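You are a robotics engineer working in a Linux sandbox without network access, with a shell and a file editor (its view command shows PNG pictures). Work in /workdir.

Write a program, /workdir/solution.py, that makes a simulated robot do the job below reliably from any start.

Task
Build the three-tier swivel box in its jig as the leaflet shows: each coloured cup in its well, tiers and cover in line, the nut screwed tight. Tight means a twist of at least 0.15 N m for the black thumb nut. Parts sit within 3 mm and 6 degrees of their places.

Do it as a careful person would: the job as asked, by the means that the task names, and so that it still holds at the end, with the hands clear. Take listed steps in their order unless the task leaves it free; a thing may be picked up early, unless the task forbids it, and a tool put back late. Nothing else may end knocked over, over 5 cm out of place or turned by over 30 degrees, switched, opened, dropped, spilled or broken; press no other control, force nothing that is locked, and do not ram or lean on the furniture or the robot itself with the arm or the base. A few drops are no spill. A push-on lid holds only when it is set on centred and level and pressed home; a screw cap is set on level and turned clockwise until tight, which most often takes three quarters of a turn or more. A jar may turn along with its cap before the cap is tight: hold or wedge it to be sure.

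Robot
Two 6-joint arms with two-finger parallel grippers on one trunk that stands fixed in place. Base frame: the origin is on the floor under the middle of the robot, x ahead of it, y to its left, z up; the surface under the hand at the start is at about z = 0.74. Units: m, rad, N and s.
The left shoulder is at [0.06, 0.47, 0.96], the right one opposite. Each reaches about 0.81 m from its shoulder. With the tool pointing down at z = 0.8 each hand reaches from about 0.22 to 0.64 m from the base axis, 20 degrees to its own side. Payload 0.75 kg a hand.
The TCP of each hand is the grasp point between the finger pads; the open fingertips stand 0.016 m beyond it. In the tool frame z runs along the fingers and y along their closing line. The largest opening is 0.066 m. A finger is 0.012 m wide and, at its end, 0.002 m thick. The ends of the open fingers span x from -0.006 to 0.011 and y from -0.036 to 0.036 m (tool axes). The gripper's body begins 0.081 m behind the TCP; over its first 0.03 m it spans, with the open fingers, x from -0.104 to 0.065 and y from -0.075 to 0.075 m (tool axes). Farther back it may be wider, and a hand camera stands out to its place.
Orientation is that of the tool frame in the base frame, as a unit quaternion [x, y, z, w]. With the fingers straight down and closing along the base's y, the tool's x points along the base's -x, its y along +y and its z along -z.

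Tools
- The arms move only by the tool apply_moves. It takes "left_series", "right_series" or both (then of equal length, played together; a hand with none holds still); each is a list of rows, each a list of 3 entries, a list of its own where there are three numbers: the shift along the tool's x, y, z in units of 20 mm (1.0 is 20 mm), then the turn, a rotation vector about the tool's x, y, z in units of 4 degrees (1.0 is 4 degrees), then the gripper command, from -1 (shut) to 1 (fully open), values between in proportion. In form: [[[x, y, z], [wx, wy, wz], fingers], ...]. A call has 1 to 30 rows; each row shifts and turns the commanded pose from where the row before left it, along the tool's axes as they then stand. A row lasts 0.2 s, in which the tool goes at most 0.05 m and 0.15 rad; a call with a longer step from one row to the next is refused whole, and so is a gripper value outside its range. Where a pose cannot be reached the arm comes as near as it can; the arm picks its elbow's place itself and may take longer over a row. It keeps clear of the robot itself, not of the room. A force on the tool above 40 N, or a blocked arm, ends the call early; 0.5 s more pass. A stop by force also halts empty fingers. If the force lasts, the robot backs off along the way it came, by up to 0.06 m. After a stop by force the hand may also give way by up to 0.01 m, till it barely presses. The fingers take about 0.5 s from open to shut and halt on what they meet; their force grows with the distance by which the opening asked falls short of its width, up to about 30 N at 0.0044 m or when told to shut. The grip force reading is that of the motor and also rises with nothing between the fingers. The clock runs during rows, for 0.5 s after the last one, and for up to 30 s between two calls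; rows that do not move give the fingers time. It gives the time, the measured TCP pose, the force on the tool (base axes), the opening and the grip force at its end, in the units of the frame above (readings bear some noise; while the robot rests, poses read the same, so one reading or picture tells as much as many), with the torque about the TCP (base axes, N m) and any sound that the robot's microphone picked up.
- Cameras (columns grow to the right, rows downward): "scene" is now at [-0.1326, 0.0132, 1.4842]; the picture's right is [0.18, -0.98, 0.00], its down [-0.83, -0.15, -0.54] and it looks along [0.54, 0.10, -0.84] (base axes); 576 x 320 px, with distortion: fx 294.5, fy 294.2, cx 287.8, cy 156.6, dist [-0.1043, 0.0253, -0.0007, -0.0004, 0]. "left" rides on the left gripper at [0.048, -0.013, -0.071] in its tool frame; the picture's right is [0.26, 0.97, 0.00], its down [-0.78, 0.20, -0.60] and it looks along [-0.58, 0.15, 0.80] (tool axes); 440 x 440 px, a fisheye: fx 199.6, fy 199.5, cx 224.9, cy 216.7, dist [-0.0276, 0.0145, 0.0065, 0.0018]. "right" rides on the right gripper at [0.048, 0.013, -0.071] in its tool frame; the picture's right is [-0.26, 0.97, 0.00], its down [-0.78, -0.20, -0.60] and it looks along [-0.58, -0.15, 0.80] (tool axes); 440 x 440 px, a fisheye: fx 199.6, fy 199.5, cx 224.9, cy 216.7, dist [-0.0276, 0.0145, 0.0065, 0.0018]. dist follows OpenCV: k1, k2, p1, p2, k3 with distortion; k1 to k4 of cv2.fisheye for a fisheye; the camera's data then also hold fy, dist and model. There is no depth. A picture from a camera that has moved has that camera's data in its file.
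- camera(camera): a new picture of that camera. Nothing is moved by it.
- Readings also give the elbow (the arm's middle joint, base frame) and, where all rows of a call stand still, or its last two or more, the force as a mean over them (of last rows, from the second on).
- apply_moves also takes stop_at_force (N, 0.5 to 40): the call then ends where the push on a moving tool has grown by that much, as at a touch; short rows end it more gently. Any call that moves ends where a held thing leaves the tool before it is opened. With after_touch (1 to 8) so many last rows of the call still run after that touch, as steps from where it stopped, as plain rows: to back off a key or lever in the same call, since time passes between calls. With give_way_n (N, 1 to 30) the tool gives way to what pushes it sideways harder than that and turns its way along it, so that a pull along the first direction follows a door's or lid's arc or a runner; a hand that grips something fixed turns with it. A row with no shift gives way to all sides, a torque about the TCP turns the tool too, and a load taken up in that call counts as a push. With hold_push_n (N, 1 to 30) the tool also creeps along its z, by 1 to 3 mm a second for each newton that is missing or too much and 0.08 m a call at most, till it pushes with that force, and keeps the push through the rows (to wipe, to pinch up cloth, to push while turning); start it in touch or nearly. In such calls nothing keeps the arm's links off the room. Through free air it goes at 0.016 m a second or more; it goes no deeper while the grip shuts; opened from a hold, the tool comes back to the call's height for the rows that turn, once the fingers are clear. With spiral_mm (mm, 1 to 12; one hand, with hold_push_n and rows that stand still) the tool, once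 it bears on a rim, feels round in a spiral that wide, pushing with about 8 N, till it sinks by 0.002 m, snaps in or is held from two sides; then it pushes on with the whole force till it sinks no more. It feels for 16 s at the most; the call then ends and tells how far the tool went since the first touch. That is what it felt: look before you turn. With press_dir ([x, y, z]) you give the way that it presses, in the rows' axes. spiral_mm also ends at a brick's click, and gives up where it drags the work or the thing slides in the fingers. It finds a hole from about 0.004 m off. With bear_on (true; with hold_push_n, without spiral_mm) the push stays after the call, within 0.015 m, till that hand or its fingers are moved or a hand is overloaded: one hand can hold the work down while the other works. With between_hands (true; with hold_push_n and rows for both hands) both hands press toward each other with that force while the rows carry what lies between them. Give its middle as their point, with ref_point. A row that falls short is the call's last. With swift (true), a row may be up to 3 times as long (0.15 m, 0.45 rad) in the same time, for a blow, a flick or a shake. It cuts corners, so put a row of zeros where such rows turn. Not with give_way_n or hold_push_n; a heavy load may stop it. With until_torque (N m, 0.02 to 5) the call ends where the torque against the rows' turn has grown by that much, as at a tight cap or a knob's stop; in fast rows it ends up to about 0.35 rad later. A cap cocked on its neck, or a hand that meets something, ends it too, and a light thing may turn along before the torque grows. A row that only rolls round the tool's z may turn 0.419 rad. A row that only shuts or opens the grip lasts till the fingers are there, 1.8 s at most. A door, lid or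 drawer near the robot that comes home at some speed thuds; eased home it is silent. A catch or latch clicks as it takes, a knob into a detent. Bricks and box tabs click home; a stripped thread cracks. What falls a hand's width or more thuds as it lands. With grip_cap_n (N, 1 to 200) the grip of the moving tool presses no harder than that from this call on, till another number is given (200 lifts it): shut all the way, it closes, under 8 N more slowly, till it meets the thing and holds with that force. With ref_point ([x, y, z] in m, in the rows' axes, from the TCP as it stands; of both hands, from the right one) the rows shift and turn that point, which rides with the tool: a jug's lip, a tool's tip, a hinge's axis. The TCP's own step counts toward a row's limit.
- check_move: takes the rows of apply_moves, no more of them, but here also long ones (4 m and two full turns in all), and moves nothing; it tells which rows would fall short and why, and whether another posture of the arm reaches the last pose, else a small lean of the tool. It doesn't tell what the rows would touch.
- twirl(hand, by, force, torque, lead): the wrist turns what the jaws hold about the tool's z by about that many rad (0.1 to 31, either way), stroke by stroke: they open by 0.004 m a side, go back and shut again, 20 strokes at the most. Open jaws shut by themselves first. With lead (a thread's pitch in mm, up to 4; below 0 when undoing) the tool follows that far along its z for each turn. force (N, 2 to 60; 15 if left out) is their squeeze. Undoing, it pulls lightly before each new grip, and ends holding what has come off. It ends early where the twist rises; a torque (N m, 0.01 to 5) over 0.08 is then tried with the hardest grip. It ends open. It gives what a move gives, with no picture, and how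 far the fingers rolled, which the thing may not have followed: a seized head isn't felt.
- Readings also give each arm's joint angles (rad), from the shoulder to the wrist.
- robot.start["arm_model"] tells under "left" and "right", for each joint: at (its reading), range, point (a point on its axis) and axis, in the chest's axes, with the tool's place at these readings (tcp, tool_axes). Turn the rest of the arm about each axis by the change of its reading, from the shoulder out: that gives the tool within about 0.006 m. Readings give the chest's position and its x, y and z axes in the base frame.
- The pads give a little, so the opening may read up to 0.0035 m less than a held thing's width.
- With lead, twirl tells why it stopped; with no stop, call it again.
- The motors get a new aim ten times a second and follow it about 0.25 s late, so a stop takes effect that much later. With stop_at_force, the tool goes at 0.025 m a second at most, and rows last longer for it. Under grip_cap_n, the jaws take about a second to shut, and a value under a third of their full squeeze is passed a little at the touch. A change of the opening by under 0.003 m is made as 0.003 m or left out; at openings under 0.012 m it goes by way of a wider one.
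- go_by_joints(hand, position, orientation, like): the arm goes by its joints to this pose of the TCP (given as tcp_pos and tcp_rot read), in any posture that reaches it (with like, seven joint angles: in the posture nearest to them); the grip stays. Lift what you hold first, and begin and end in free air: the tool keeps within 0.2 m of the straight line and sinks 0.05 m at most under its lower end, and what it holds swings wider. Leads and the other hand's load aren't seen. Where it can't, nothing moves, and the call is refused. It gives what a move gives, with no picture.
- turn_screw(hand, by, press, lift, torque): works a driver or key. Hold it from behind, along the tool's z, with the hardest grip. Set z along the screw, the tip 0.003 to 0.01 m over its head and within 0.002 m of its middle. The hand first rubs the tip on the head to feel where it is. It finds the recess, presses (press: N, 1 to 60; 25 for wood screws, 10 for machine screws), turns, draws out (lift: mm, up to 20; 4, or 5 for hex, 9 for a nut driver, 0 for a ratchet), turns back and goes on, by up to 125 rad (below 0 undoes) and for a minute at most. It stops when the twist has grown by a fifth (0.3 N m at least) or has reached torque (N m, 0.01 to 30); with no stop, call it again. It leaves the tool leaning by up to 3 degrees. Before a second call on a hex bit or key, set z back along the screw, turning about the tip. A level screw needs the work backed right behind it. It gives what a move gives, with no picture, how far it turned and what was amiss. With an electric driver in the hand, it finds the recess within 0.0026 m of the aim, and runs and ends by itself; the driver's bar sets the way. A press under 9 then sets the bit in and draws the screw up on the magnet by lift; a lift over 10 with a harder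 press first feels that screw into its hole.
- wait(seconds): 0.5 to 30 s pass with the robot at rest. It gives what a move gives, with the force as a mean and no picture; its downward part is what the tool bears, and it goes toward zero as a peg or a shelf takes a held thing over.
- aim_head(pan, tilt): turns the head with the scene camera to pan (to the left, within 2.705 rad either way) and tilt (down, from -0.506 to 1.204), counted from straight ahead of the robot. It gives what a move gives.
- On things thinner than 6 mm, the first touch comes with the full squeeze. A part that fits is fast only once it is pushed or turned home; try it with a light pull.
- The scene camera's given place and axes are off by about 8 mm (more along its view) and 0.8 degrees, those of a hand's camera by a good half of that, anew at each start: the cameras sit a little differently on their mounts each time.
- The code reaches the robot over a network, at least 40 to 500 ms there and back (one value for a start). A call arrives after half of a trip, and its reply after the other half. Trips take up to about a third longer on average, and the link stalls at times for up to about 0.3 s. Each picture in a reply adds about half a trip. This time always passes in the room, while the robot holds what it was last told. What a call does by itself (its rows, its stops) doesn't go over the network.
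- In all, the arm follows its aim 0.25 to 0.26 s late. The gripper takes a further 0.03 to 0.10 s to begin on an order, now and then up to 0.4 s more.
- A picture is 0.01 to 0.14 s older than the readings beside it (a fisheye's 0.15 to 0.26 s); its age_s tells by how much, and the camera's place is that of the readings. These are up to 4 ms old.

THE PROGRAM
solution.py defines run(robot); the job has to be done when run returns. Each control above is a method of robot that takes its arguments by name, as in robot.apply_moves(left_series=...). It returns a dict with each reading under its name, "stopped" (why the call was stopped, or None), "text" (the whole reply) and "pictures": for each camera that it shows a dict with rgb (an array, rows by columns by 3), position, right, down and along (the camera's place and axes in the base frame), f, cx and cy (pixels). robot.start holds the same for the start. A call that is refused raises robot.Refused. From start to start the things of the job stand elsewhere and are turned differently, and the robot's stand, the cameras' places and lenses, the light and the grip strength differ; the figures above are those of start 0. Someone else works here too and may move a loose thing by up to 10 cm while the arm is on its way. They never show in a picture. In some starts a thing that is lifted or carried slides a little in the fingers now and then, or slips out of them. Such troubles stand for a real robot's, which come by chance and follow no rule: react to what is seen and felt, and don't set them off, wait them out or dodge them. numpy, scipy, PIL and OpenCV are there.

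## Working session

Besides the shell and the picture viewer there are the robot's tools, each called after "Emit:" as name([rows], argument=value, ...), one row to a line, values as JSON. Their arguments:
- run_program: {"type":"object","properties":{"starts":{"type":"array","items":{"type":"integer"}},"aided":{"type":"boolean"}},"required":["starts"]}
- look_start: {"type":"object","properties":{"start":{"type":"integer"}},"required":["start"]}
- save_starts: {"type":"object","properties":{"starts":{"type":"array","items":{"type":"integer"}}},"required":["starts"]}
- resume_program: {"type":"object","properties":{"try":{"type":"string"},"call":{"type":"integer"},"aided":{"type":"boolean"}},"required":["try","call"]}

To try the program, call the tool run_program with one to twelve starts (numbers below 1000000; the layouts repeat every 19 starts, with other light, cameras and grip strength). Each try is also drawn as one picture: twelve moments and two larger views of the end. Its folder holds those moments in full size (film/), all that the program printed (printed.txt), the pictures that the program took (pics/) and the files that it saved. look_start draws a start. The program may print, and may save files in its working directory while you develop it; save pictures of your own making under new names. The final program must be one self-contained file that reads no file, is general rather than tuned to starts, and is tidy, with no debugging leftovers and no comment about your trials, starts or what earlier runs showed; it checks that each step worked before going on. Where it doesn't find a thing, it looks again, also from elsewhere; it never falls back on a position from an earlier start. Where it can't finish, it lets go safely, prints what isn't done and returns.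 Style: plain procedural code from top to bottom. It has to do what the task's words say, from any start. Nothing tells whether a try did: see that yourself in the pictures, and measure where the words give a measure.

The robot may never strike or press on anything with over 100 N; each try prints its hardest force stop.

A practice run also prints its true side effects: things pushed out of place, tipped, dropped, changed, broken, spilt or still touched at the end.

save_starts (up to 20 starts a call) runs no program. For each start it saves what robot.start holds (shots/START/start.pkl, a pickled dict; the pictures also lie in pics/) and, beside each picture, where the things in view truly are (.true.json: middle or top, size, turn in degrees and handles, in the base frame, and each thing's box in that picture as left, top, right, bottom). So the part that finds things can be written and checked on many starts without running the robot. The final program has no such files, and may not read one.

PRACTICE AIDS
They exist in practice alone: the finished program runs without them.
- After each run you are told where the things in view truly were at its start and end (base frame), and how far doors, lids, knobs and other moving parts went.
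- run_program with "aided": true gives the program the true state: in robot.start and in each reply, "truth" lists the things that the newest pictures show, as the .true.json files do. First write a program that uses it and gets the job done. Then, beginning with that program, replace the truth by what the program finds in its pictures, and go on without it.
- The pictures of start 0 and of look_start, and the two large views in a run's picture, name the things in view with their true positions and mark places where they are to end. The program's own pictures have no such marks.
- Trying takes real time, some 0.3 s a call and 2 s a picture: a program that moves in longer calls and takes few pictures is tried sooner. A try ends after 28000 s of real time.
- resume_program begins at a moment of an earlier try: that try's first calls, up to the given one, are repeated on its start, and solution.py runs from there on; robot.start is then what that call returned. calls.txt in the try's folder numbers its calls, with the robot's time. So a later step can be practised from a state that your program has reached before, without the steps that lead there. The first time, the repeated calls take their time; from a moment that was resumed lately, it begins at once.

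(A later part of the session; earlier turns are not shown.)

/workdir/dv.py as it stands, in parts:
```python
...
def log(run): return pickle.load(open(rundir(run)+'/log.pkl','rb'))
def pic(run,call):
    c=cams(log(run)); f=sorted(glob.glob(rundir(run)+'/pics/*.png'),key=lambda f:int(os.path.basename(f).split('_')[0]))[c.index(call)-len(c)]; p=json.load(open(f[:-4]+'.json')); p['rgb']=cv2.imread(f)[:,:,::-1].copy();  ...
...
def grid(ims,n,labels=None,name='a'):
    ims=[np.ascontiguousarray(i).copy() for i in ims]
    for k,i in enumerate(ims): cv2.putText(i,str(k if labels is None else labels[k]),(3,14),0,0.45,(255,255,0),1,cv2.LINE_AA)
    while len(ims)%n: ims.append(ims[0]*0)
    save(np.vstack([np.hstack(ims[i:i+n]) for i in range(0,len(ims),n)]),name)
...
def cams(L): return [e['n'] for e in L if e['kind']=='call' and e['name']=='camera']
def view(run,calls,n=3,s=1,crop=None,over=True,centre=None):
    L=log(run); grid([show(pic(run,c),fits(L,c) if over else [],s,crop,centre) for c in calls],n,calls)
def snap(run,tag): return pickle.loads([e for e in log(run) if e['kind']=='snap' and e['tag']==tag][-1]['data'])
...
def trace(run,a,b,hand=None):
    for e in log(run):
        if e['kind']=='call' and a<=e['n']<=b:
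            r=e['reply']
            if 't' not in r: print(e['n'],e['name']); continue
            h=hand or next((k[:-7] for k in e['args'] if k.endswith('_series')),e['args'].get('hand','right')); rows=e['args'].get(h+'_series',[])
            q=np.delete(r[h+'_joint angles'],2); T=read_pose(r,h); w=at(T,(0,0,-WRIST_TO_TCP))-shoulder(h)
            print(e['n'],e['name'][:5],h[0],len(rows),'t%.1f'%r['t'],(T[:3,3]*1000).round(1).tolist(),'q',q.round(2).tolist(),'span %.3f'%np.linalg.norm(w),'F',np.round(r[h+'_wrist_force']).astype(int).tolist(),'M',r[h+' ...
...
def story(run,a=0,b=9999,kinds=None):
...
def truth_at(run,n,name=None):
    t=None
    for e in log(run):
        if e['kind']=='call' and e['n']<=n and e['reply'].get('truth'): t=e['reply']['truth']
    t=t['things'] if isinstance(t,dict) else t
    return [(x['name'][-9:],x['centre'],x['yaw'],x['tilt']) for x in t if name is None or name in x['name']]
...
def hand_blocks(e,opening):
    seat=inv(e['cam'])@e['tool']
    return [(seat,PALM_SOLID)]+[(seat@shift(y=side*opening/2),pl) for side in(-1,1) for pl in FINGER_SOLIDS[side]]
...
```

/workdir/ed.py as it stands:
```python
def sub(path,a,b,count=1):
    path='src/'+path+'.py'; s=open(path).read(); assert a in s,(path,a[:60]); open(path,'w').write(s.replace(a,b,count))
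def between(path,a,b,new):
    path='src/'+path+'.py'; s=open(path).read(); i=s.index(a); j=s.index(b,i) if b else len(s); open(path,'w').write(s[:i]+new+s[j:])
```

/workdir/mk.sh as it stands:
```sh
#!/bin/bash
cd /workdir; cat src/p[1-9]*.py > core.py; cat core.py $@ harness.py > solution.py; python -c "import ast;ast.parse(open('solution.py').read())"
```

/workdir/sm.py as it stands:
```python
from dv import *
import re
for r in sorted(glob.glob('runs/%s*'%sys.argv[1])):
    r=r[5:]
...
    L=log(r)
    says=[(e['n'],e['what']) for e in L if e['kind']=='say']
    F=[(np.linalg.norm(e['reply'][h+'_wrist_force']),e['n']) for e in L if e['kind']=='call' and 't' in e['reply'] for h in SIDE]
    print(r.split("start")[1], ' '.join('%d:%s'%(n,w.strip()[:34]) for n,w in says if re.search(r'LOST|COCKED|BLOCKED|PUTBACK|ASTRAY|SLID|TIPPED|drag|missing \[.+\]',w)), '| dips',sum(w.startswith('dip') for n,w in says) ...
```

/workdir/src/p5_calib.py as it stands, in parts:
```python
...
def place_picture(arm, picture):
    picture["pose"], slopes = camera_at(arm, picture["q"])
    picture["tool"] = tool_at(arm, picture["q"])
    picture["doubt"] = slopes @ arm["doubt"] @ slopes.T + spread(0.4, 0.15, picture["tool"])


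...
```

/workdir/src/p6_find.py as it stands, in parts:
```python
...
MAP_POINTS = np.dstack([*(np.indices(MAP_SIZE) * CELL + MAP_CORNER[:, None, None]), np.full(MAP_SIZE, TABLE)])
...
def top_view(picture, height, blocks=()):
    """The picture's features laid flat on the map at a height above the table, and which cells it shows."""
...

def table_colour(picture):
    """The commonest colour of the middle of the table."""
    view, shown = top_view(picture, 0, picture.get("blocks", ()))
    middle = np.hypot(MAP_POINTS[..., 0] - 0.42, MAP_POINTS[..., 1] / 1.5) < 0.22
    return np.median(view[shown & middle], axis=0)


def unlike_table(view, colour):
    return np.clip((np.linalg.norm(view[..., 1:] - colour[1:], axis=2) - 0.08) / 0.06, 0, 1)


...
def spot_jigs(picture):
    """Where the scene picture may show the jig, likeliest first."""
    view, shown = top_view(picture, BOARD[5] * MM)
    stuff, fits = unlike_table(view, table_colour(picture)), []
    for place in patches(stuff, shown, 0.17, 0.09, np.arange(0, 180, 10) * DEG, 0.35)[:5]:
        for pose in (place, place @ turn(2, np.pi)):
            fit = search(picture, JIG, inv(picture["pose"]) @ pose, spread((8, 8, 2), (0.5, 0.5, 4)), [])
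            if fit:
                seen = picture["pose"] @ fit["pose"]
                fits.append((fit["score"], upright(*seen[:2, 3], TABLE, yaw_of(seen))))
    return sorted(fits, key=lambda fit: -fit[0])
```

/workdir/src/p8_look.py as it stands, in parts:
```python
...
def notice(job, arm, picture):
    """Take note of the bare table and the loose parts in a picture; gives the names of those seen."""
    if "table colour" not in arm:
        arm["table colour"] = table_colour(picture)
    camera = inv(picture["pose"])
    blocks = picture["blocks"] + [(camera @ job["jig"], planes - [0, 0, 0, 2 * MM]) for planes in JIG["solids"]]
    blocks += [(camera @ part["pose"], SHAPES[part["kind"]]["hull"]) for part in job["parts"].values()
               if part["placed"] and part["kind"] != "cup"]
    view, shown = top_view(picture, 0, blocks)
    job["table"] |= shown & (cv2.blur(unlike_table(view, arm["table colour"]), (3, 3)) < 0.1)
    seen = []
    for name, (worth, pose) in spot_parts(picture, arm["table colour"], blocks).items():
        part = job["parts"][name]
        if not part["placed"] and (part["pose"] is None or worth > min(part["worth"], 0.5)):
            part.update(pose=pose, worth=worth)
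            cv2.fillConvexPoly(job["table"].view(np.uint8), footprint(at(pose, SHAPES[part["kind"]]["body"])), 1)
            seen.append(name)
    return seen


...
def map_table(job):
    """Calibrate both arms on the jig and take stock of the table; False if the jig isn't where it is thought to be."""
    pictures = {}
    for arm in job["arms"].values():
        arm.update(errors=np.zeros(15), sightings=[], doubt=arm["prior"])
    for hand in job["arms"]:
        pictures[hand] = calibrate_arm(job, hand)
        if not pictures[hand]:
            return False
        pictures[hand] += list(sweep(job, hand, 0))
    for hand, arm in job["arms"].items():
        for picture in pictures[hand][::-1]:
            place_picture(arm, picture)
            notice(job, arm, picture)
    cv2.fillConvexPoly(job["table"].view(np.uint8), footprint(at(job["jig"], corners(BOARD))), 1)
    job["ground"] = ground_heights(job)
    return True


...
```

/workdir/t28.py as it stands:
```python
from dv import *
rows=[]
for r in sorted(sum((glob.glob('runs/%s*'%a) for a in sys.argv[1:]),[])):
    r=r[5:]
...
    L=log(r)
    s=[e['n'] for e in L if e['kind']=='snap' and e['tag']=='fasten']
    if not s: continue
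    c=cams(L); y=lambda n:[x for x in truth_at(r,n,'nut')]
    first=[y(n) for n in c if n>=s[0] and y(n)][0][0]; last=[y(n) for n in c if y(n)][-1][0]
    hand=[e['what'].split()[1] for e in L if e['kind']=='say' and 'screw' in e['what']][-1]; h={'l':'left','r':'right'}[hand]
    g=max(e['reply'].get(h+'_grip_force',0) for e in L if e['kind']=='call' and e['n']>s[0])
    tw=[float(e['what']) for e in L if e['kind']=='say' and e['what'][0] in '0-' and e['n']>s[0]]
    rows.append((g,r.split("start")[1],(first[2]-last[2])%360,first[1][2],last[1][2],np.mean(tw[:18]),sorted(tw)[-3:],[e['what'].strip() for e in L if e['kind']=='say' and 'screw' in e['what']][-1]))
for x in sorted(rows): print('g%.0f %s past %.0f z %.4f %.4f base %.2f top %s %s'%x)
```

```bash
cd /workdir; sed -i "s#r=r\[5:\]; L=log(r)#r=r[5:]\n    if not os.path.exists('runs/'+r+'/log.pkl'): continue\n    L=log(r)#" sm.py t28.py; python sm.py 033; python t28.py 033; python -c "
from dv import *
story('033_start1011',38,400); trace('033_start1003',512,527)"
```

```text
1001 38:missing ['dark tier'] | dips 2 legs 7 F31@31
1003  | dips 9 legs 12 F34@356
1005 170:LOST | dips 8 legs 14 F32@366
1007  | dips 6 legs 12 F31@477
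1008  | dips 5 legs 11 F34@346
1010 65:LOST | dips 7 legs 13 F32@216
1011 168:LOST | dips 5 legs 4 F32@159
1012  | dips 6 legs 13 F35@496
g22 1010 past 35 z 0.8510 0.8450 base 0.05 top [0.21, 0.23, 0.25] screw r t0 240
g26 1005 past 47 z 0.8510 0.8450 base 0.06 top [0.29, 0.29, 0.31] screw r t0 240
g34 1003 past 56 z 0.8510 0.8450 base 0.05 top [0.34, 0.36, 0.38] screw r t0 240
g34 1008 past 308 z 0.8510 0.8450 base 0.06 top [0.32, 0.32, 0.35] screw r t0 240
g34 1012 past 196 z 0.8510 0.8450 base 0.01 top [0.31, 0.32, 0.33] screw r t6 170
g34 1007 past 56 z 0.8510 0.8450 base 0.03 top [0.35, 0.39, 0.41] screw r t6 180
 missing []
38 red cup l  t24 c1.2: p0.86/1.4,-0.9 p0.87/0.6,-0.1 p0.83/0.1,0.1 G[1.3,-1.0,-0.1] L@54[0.5,0.6,10.5] D[0.5,-1.6,0.6] home0.89[0.1,0.5,1.0]
58 yellow cup l  t30 c1.8: p0.81/1.6,-0.8 p0.83/0.8,-0.3 p0.85/0.1,0.3 G[0.9,-0.4,-1.3] L@76[-0.1,0.3,9.6] D[1.2,-0.2,-1.5] home0.90[0.5,0.7,1.0]
80 pale tier l STAGE t0 c0.5: p0.81/1.6,0.1 p0.73/0.4,-0.3 p0.70/0.2,0.2 G[0.4,-1.7,-3.8]
98 pale tier r  t48 c6.3: p0.87/2.0,1.3 p0.85/0.2,0.2 p0.82/0.4,-0.1 G[-0.7,0.9,-0.7] L@116[0.2,0.1,3.5] dip-0.1/[-1.5,1.3,-0.1] L@127[-0.3,0.1,0.9] dip1.4/[-0.5,0.5,-1.7] dip0.8/[-0.5,0.8,-1.0] L@140[0.3,0.1,2.5] dip0.1/[-2.8,3.0,-0.1] L@152[-1.3,-0.6,-0.2] dip5.9/[-0.0,0.7,-6.2] D[0.1,0.1,58.7] D[3.8,0.1,58.7] D[2.5,-0.5,51.0] D[3.4,-0.4,50.4] D[3.8,-0.3,49.9] seat0.82[-0.2,0.0,51.5],-0.8 p0.52/3.6,0.8 LOST
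512 apply r 1 t959.0 [446.1, -65.6, 856.3] q [0.79, 0.81, 0.99, 0.05, 1.3, -2.12] span 0.559 F [19, 18, 0] M [-0.38, 0.2, 0.07] w 0.0258 
513 apply r 6 t960.9 [446.8, -66.0, 855.6] q [0.79, 0.82, 0.97, 0.04, 1.31, -1.78] span 0.561 F [-21, -22, 0] M [0.29, -0.34, 0.18] w 0.0258 
514 apply r 6 t965.0 [450.0, -68.6, 856.4] q [0.78, 0.82, 0.97, 0.04, 1.32, -1.43] span 0.561 F [-11, -16, 4] M [-0.13, 0.17, 0.25] w 0.0255 
515 apply r 6 t966.7 [451.3, -71.9, 858.2] q [0.78, 0.82, 0.96, 0.04, 1.34, -1.08] span 0.563 F [-12, -12, -2] M [0.2, -0.29, -0.05] w 0.0235 STOP
516 apply r 1 t967.8 [451.5, -71.4, 858.2] q [0.78, 0.83, 0.96, 0.04, 1.34, -1.09] span 0.563 F [6, 6, 2] M [-0.23, 0.35, 0.0] w 0.0426 
517 apply r 11 t970.9 [444.4, -65.2, 850.8] q [0.79, 0.82, 0.99, 0.05, 1.3, -2.11] span 0.559 F [4, 3, -6] M [0.32, -0.26, -0.05] w 0.0426 
518 camera
519 apply r 2 t972.5 [444.0, -65.4, 853.8] q [0.79, 0.82, 0.99, 0.05, 1.31, -2.11] span 0.559 F [14, 14, -5] M [0.28, -0.27, -0.05] w 0.0426 
520 apply r 2 t973.8 [445.1, -66.6, 854.3] q [0.79, 0.81, 0.99, 0.05, 1.31, -2.11] span 0.559 F [12, 13, -4] M [-0.25, 0.34, -0.01] w 0.0426 
521 apply r 2 t974.9 [444.5, -66.0, 855.1] q [0.79, 0.81, 0.99, 0.05, 1.31, -2.11] span 0.559 F [0, 0, -7] M [0.08, 0.03, 0.03] w 0.0426 
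522 apply r 1 t976.4 [444.8, -65.8, 855.8] q [0.79, 0.81, 0.99, 0.05, 1.31, -2.12] span 0.559 F [3, 2, -1] M [-0.06, 0.06, -0.01] w 0.0258 
523 apply r 6 t978.3 [446.7, -64.5, 856.6] q [0.79, 0.82, 0.97, 0.04, 1.32, -1.78] span 0.562 F [-10, -12, 3] M [-0.32, 0.2, 0.2] w 0.0258 
524 apply r 6 t980.3 [450.2, -67.2, 857.8] q [0.79, 0.82, 0.96, 0.04, 1.32, -1.43] span 0.562 F [-17, -20, 2] M [-0.01, -0.06, 0.23] w 0.0255 
525 apply r 6 t982.3 [451.8, -69.9, 859.5] q [0.78, 0.83, 0.95, 0.04, 1.35, -1.07] span 0.564 F [-8, -16, 8] M [-0.42, 0.66, 0.17] w 0.0235 
526 apply r 6 t983.9 [451.6, -80.6, 859.5] q [0.77, 0.83, 0.95, 0.03, 1.38, -0.81] span 0.563 F [-12, -15, 0] M [0.07, -0.02, 0.08] w 0.0 STOP
527 apply r 1 t985.2 [450.6, -74.3, 859.7] q [0.78, 0.83, 0.95, 0.03, 1.36, -0.81] span 0.564 F [-3, -3, 1] M [-0.24, 0.36, -0.02] w 0.0432 
```

```bash
cd /workdir; python - <<'E'
from dv import *
r='033_start1001'; L=log(r); c=cams(L); print(c[:18],c[-30:])
view(r,[c[6],c[7],c[8],c[-26],c[-25],c[-24]],3)
E
```

```text
[5, 7, 9, 11, 13, 15, 17, 19, 21, 24, 26, 28, 30, 32, 34, 36, 38, 42] [178, 180, 185, 188, 190, 192, 194, 196, 198, 200, 204, 206, 208, 210, 213, 215, 217, 219, 222, 224, 226, 228, 231, 233, 235, 237, 240, 242, 244, 246]
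```

View /workdir/v/a.png

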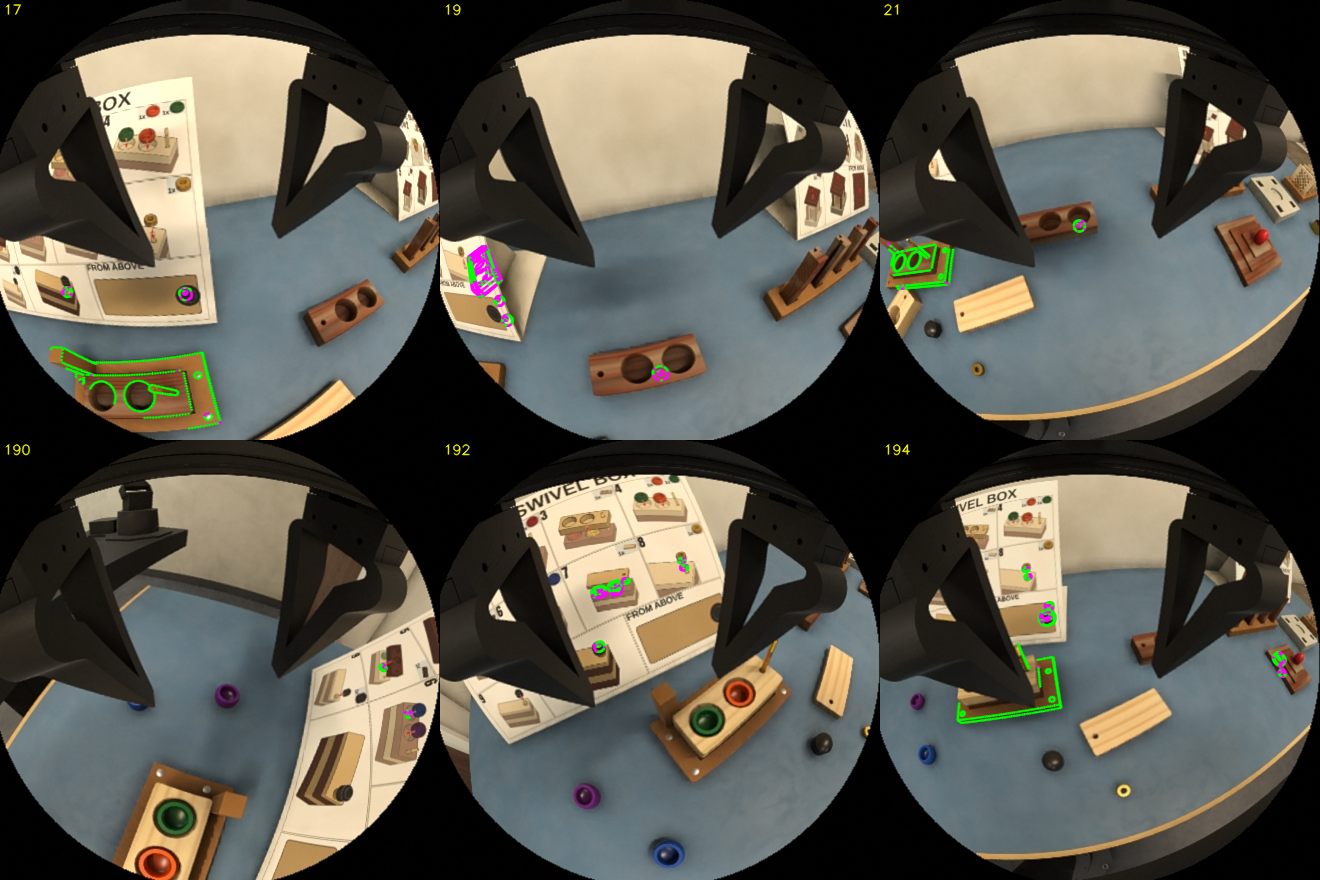

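```bash
cd /workdir; python - <<'E'
from dv import *
for r in ['033_start1001','028_start279','033_start1011']:
    j=snap(r,'surveyed'); print(r,[a['table colour'] for a in j['arms'].values()])
r='033_start1001'; j=snap(r,'surveyed'); L=log(r); ims=[]
for c in (21,19,15):
    e=[e for e in L if e['kind']=='fit' and e['call']==c][-1]; p=pic(r,c); p['pose']=e['cam']; p['tool']=e['tool']; p['blocks']=hand_blocks(e,0.066)
    print(c,table_colour(p), p['pose'][:3,3])
    v,s=top_view(p,0.01,p['blocks']); u=unlike_table(v,j['arms']['right']['table colour'])
    mid=np.hypot(MAP_POINTS[..., 0] - 0.42, MAP_POINTS[..., 1] / 1.5) < 0.22
    ims.append(np.uint8(np.dstack([u*255*s,s*80,mid*100]))[::-1,::-1])
grid(ims,2)
E
```

```text
033_start1001 [array([ 4.9718, -0.3216,  0.0335], dtype=float32), array([5.0791, 0.1418, 0.0363], dtype=float32)]
028_start279 [array([5.0676, 0.1396, 0.0366], dtype=float32), array([4.9964, 0.1205, 0.0297], dtype=float32)]
033_start1011 [array([4.9676, 0.2044, 0.0208], dtype=float32), array([5.024 , 0.1733, 0.0161], dtype=float32)]
21 [ 4.9718 -0.3216  0.0335] [ 0.267  -0.4099  1.0057]
19 [ 5.0932 -0.1259  0.0379] [ 0.418  -0.4131  0.9892]
15 [4.9652 0.0982 0.0347] [ 0.2663 -0.2083  1.0086]
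```

View /workdir/v/a.png

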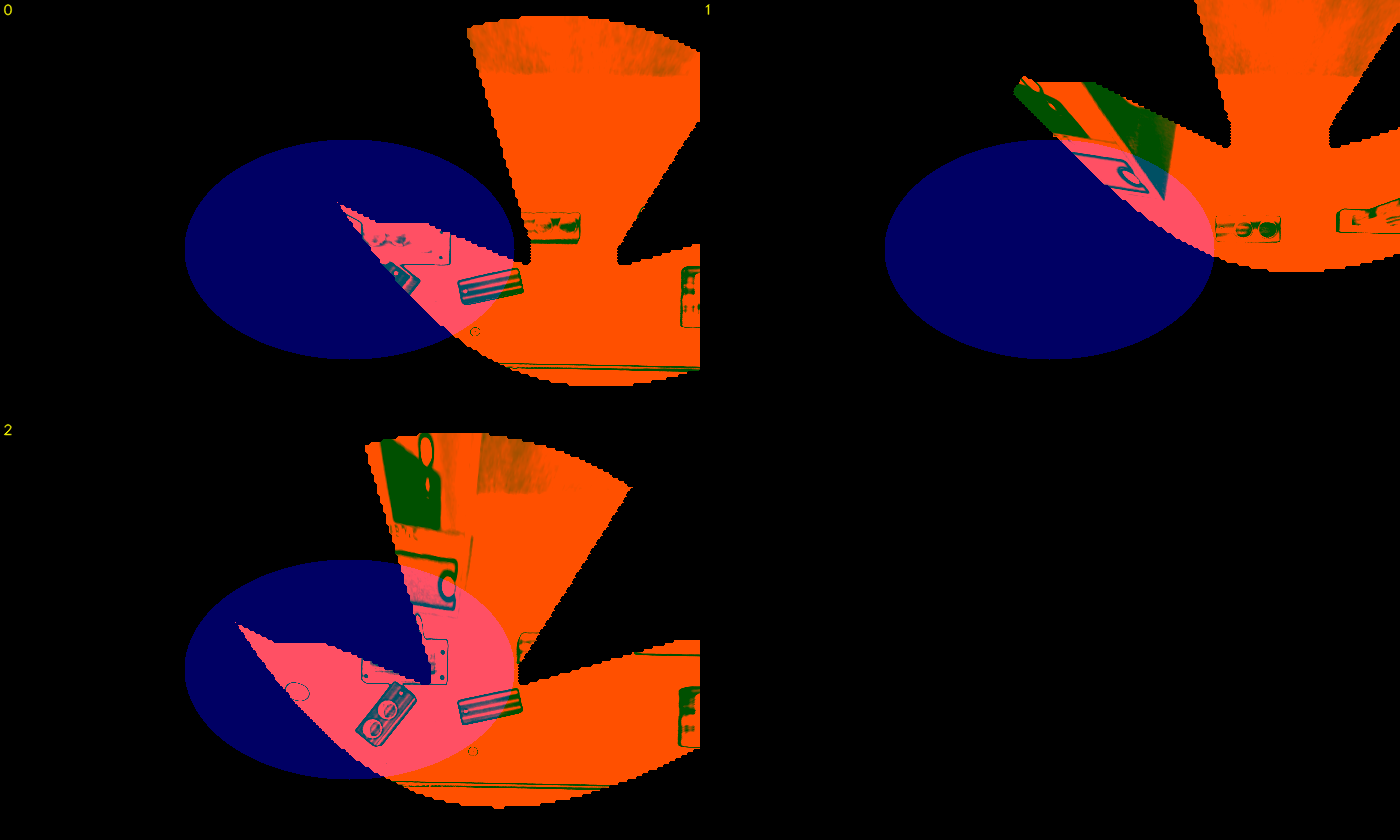

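```bash
cd /workdir; python - <<'E'
from ed import *
between('p6_find','def table_colour','def unlike_table','''def table_colour(pictures):
    """The commonest colour of the middle of the table in the pictures of one camera."""
    middle = np.hypot(MAP_POINTS[..., 0] - 0.4, MAP_POINTS[..., 1] / 2) < 0.18
    views = (top_view(picture, 0, picture.get("blocks", ())) for picture in pictures)
    colours = np.vstack([view[shown & middle] for view, shown in views])
    colours = colours[::len(colours) // 1000 + 1]
    alike = cdist(colours[:, 1:], colours[:, 1:]) < 0.05
    return np.median(colours[alike[alike.sum(1).argmax()]], axis=0)


''')
sub('p6_find','table_colour(picture)), []','table_colour([picture])), []')
sub('p8_look','''    if "table colour" not in arm:
        arm["table colour"] = table_colour(picture)
''','')
sub('p8_look','''        for picture in pictures[hand][::-1]:
            place_picture(arm, picture)
            notice(job, arm, picture)
''','''        for picture in pictures[hand]:
            place_picture(arm, picture)
        arm["table colour"] = table_colour(pictures[hand])
        while pictures[hand]:
            notice(job, arm, pictures[hand].pop())
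''')
E
./mk.sh; python - <<'E'
from dv import *
for r in ['033_start1001','033_start1011','028_start279','028_start281','027_start272','027_start266']:
    L=log(r); j=snap(r,'surveyed'); n=[e['n'] for e in L if e['kind']=='snap'][0]; P={'left':[],'right':[]}
    for c in [c for c in cams(L) if c<=n][1:]:
        e=[e for e in L if e['kind']=='fit' and e['call']==c][-1]; p=pic(r,c); p['pose']=e['cam']; p['tool']=e['tool']; p['blocks']=hand_blocks(e,0.066); P[p['name']].append(p)
    for h in P:
        c=table_colour(P[h]); o=[]
        for p in P[h]:
            v,s=top_view(p,0,p['blocks']); v=v[s]; v=v[np.linalg.norm(v[:,1:]-c[1:],axis=1)<0.1]; o.append('%.2f/%.2f'%(np.median(v[:,0])-c[0],np.median(v[:,1])-c[1]))
        print(r[-4:],h[0],c.round(2),j['arms'][h]['table colour'].round(2),' '.join(o))
r='033_start1011'; trace(r,150,170); print([c for c in cams(log(r)) if 148<c<172])
for c in cams(log(r)):
    if 148<c<172: print(c,truth_at(r,c,'pale'),truth_at(r,c,'bottom'))
view(r,[c for c in cams(log(r)) if 153<c<170][-6:],3)
E
```

```text
1001 l [5.05 0.14 0.04] [5.08 0.14 0.04] 0.12/-0.01 0.07/-0.01 0.02/-0.01 0.08/0.00 0.00/0.00 -0.04/0.01 -0.04/0.01 0.02/0.01
1001 r [5.01 0.11 0.03] [ 4.97 -0.32  0.03] 0.08/-0.01 0.01/0.00 0.06/-0.02 -0.02/0.00 0.00/-0.01 0.10/-0.01 0.03/-0.01 0.07/-0.01
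1011 l [4.99 0.18 0.02] [5.02 0.17 0.02] -0.03/0.00 -0.09/-0.01 -0.09/0.00 -0.06/0.01 -0.07/0.01 -0.18/0.01 -0.08/0.02 -0.03/0.02
1011 r [4.9  0.21 0.02] [4.97 0.2  0.02] 0.03/0.01 0.01/0.01 -0.10/-0.00 -0.06/-0.01 -0.03/-0.00 -0.05/-0.01 -0.04/-0.01 0.05/-0.00
t279 l [4.96 0.12 0.03] [5.   0.12 0.03] 0.10/-0.01 -0.02/-0.01 -0.06/-0.01 -0.00/-0.00 0.01/0.01 -0.05/0.01 -0.04/0.01 0.02/0.01
t279 r [5.02 0.17 0.03] [5.07 0.14 0.04] 0.09/-0.00 -0.04/0.00 0.04/-0.02 -0.02/0.00 0.08/-0.01 0.06/-0.01 0.00/-0.00 0.11/-0.01
t281 l [4.95 0.2  0.02] [4.97 0.19 0.02] 0.07/-0.00 0.06/-0.01 -0.02/-0.00 -0.09/0.00 -0.07/0.00 -0.09/0.01 -0.08/0.01 -0.02/0.01
t281 r [5.02 0.19 0.02] [5.14 0.19 0.02] 0.02/0.00 -0.04/-0.00 -0.03/0.01 -0.06/-0.01 0.04/-0.01 -0.10/-0.01 -0.05/-0.00 0.13/-0.00
t272 l [ 4.87  0.17 -0.  ] [ 4.87  0.17 -0.  ] 0.10/0.01 0.01/-0.00 -0.01/0.00 0.04/0.01 -0.08/0.01 -0.05/0.02 -0.12/0.01 -0.06/0.01
t272 r [4.91 0.16 0.  ] [4.93 0.16 0.  ] -0.02/0.01 -0.01/0.01 -0.00/0.01 0.09/-0.00 0.05/-0.00 0.06/0.00 -0.00/0.00 0.07/0.00
t266 l [4.97 0.21 0.02] [4.96 0.21 0.02] 0.06/-0.01 -0.05/-0.01 -0.02/-0.01 -0.07/-0.00 0.03/0.01 -0.10/0.01 -0.06/0.01 -0.04/0.01
t266 r [5.03 0.2  0.02] [5.   0.19 0.03] -0.02/-0.00 -0.02/-0.00 -0.03/0.00 0.02/-0.01 0.06/-0.00 -0.04/-0.01 -0.02/-0.00 0.04/-0.00
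150 apply r 2 t282.2 [553.0, -27.3, 867.5] q [0.54, 0.98, 0.87, 0.89, 0.98, -1.39] span 0.572 F [-14, -8, 2] M [-0.09, 0.21, 0.26] w 0.0493 
151 apply r 2 t283.5 [555.0, -27.6, 867.3] q [0.53, 0.98, 0.87, 0.89, 0.97, -1.4] span 0.572 F [9, 4, 4] M [-0.19, 0.22, 0.34] w 0.0493 
152 apply r 2 t285.0 [552.2, -27.6, 866.6] q [0.53, 0.98, 0.87, 0.9, 0.98, -1.4] span 0.572 F [-12, -8, 2] M [-0.02, -0.37, -0.23] w 0.0493 
153 apply r 5 t286.9 [553.9, -26.0, 861.1] q [0.54, 0.99, 0.86, 0.9, 0.97, -1.41] span 0.573 F [-21, -14, 3] M [-0.06, 0.26, 0.26] w 0.0493 
154 camera
155 apply r 5 t289.6 [553.5, -25.6, 850.3] q [0.54, 1.0, 0.87, 0.91, 0.96, -1.43] span 0.572 F [2, -1, 4] M [-0.18, 0.28, 0.33] w 0.0493 
156 apply r 5 t291.5 [556.8, -26.1, 850.3] q [0.53, 1.01, 0.87, 0.92, 0.95, -1.45] span 0.572 F [-18, -15, 9] M [-0.06, 0.21, 0.09] w 0.0493 
157 camera
158 apply r 5 t294.1 [556.0, -26.4, 842.5] q [0.54, 1.02, 0.87, 0.92, 0.94, -1.44] span 0.572 F [-4, -5, 7] M [0.19, 0.21, 0.22] w 0.0493 
159 apply r 5 t296.5 [556.8, -26.3, 842.0] q [0.53, 1.02, 0.87, 0.92, 0.94, -1.45] span 0.572 F [-24, -19, 10] M [0.0, 0.03, -0.06] w 0.0493 
160 camera
161 apply r 5 t299.2 [557.2, -25.8, 841.7] q [0.54, 1.03, 0.83, 0.88, 0.96, -1.4] span 0.575 F [-22, -18, 10] M [0.22, 0.14, -0.02] w 0.0493 
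162 camera
163 apply r 1 t301.2 [553.1, -22.5, 833.1] q [0.55, 1.05, 0.83, 0.88, 0.96, -1.41] span 0.576 F [-13, -8, 5] M [-0.12, 0.22, 0.31] w 0.0661 
164 apply r 6 t304.9 [553.7, -21.2, 876.5] q [0.55, 0.99, 0.81, 0.84, 1.0, -1.34] span 0.578 F [-2, 0, -8] M [0.2, -0.26, -0.3] w 0.0661 
165 camera
166 apply r 1 t306.9 [554.2, -20.8, 878.9] q [0.55, 0.98, 0.81, 0.84, 1.0, -1.34] span 0.578 F [16, 10, -6] M [0.1, -0.11, -0.19] w 0.0661 
167 apply r 5 t308.8 [553.2, -26.2, 886.5] q [0.55, 0.93, 0.88, 0.85, 0.97, -1.32] span 0.571 F [8, 4, 4] M [-0.2, 0.19, 0.34] w 0.0661 
168 camera
169 apply r 1 t310.6 [552.8, -26.2, 885.8] q [0.55, 0.93, 0.88, 0.85, 0.97, -1.32] span 0.571 F [6, 3, 4] M [-0.18, 0.16, 0.3] w 0.0661 
170 apply r 3 t312.8 [551.3, -26.1, 924.0] q [0.55, 0.89, 0.84, 0.82, 1.03, -1.25] span 0.575 F [-1, 1, -10] M [0.19, -0.23, -0.29] w 0.0661 
[154, 157, 160, 162, 165, 168]
154 [('pale tier', [0.55, 0.031, 0.848], -88.0, 0)] [('ttom tier', [0.551, 0.031, 0.793], -90.0, 1)]
157 [('pale tier', [0.554, 0.031, 0.838], -89.0, 1)] [('ttom tier', [0.553, 0.031, 0.794], -90.0, 3)]
160 [('pale tier', [0.554, 0.031, 0.831], -89.0, 3)] [('ttom tier', [0.553, 0.031, 0.794], -90.0, 3)]
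162 [('pale tier', [0.554, 0.03, 0.831], -89.0, 3)] [('ttom tier', [0.553, 0.031, 0.794], -90.0, 3)]
165 [('pale tier', [0.551, 0.03, 0.83], -91.0, 4)] [('ttom tier', [0.551, 0.031, 0.793], -90.0, 0)]
168 [('pale tier', [0.551, 0.03, 0.83], -91.0, 4)] [('ttom tier', [0.551, 0.031, 0.793], -90.0, 0)]
```

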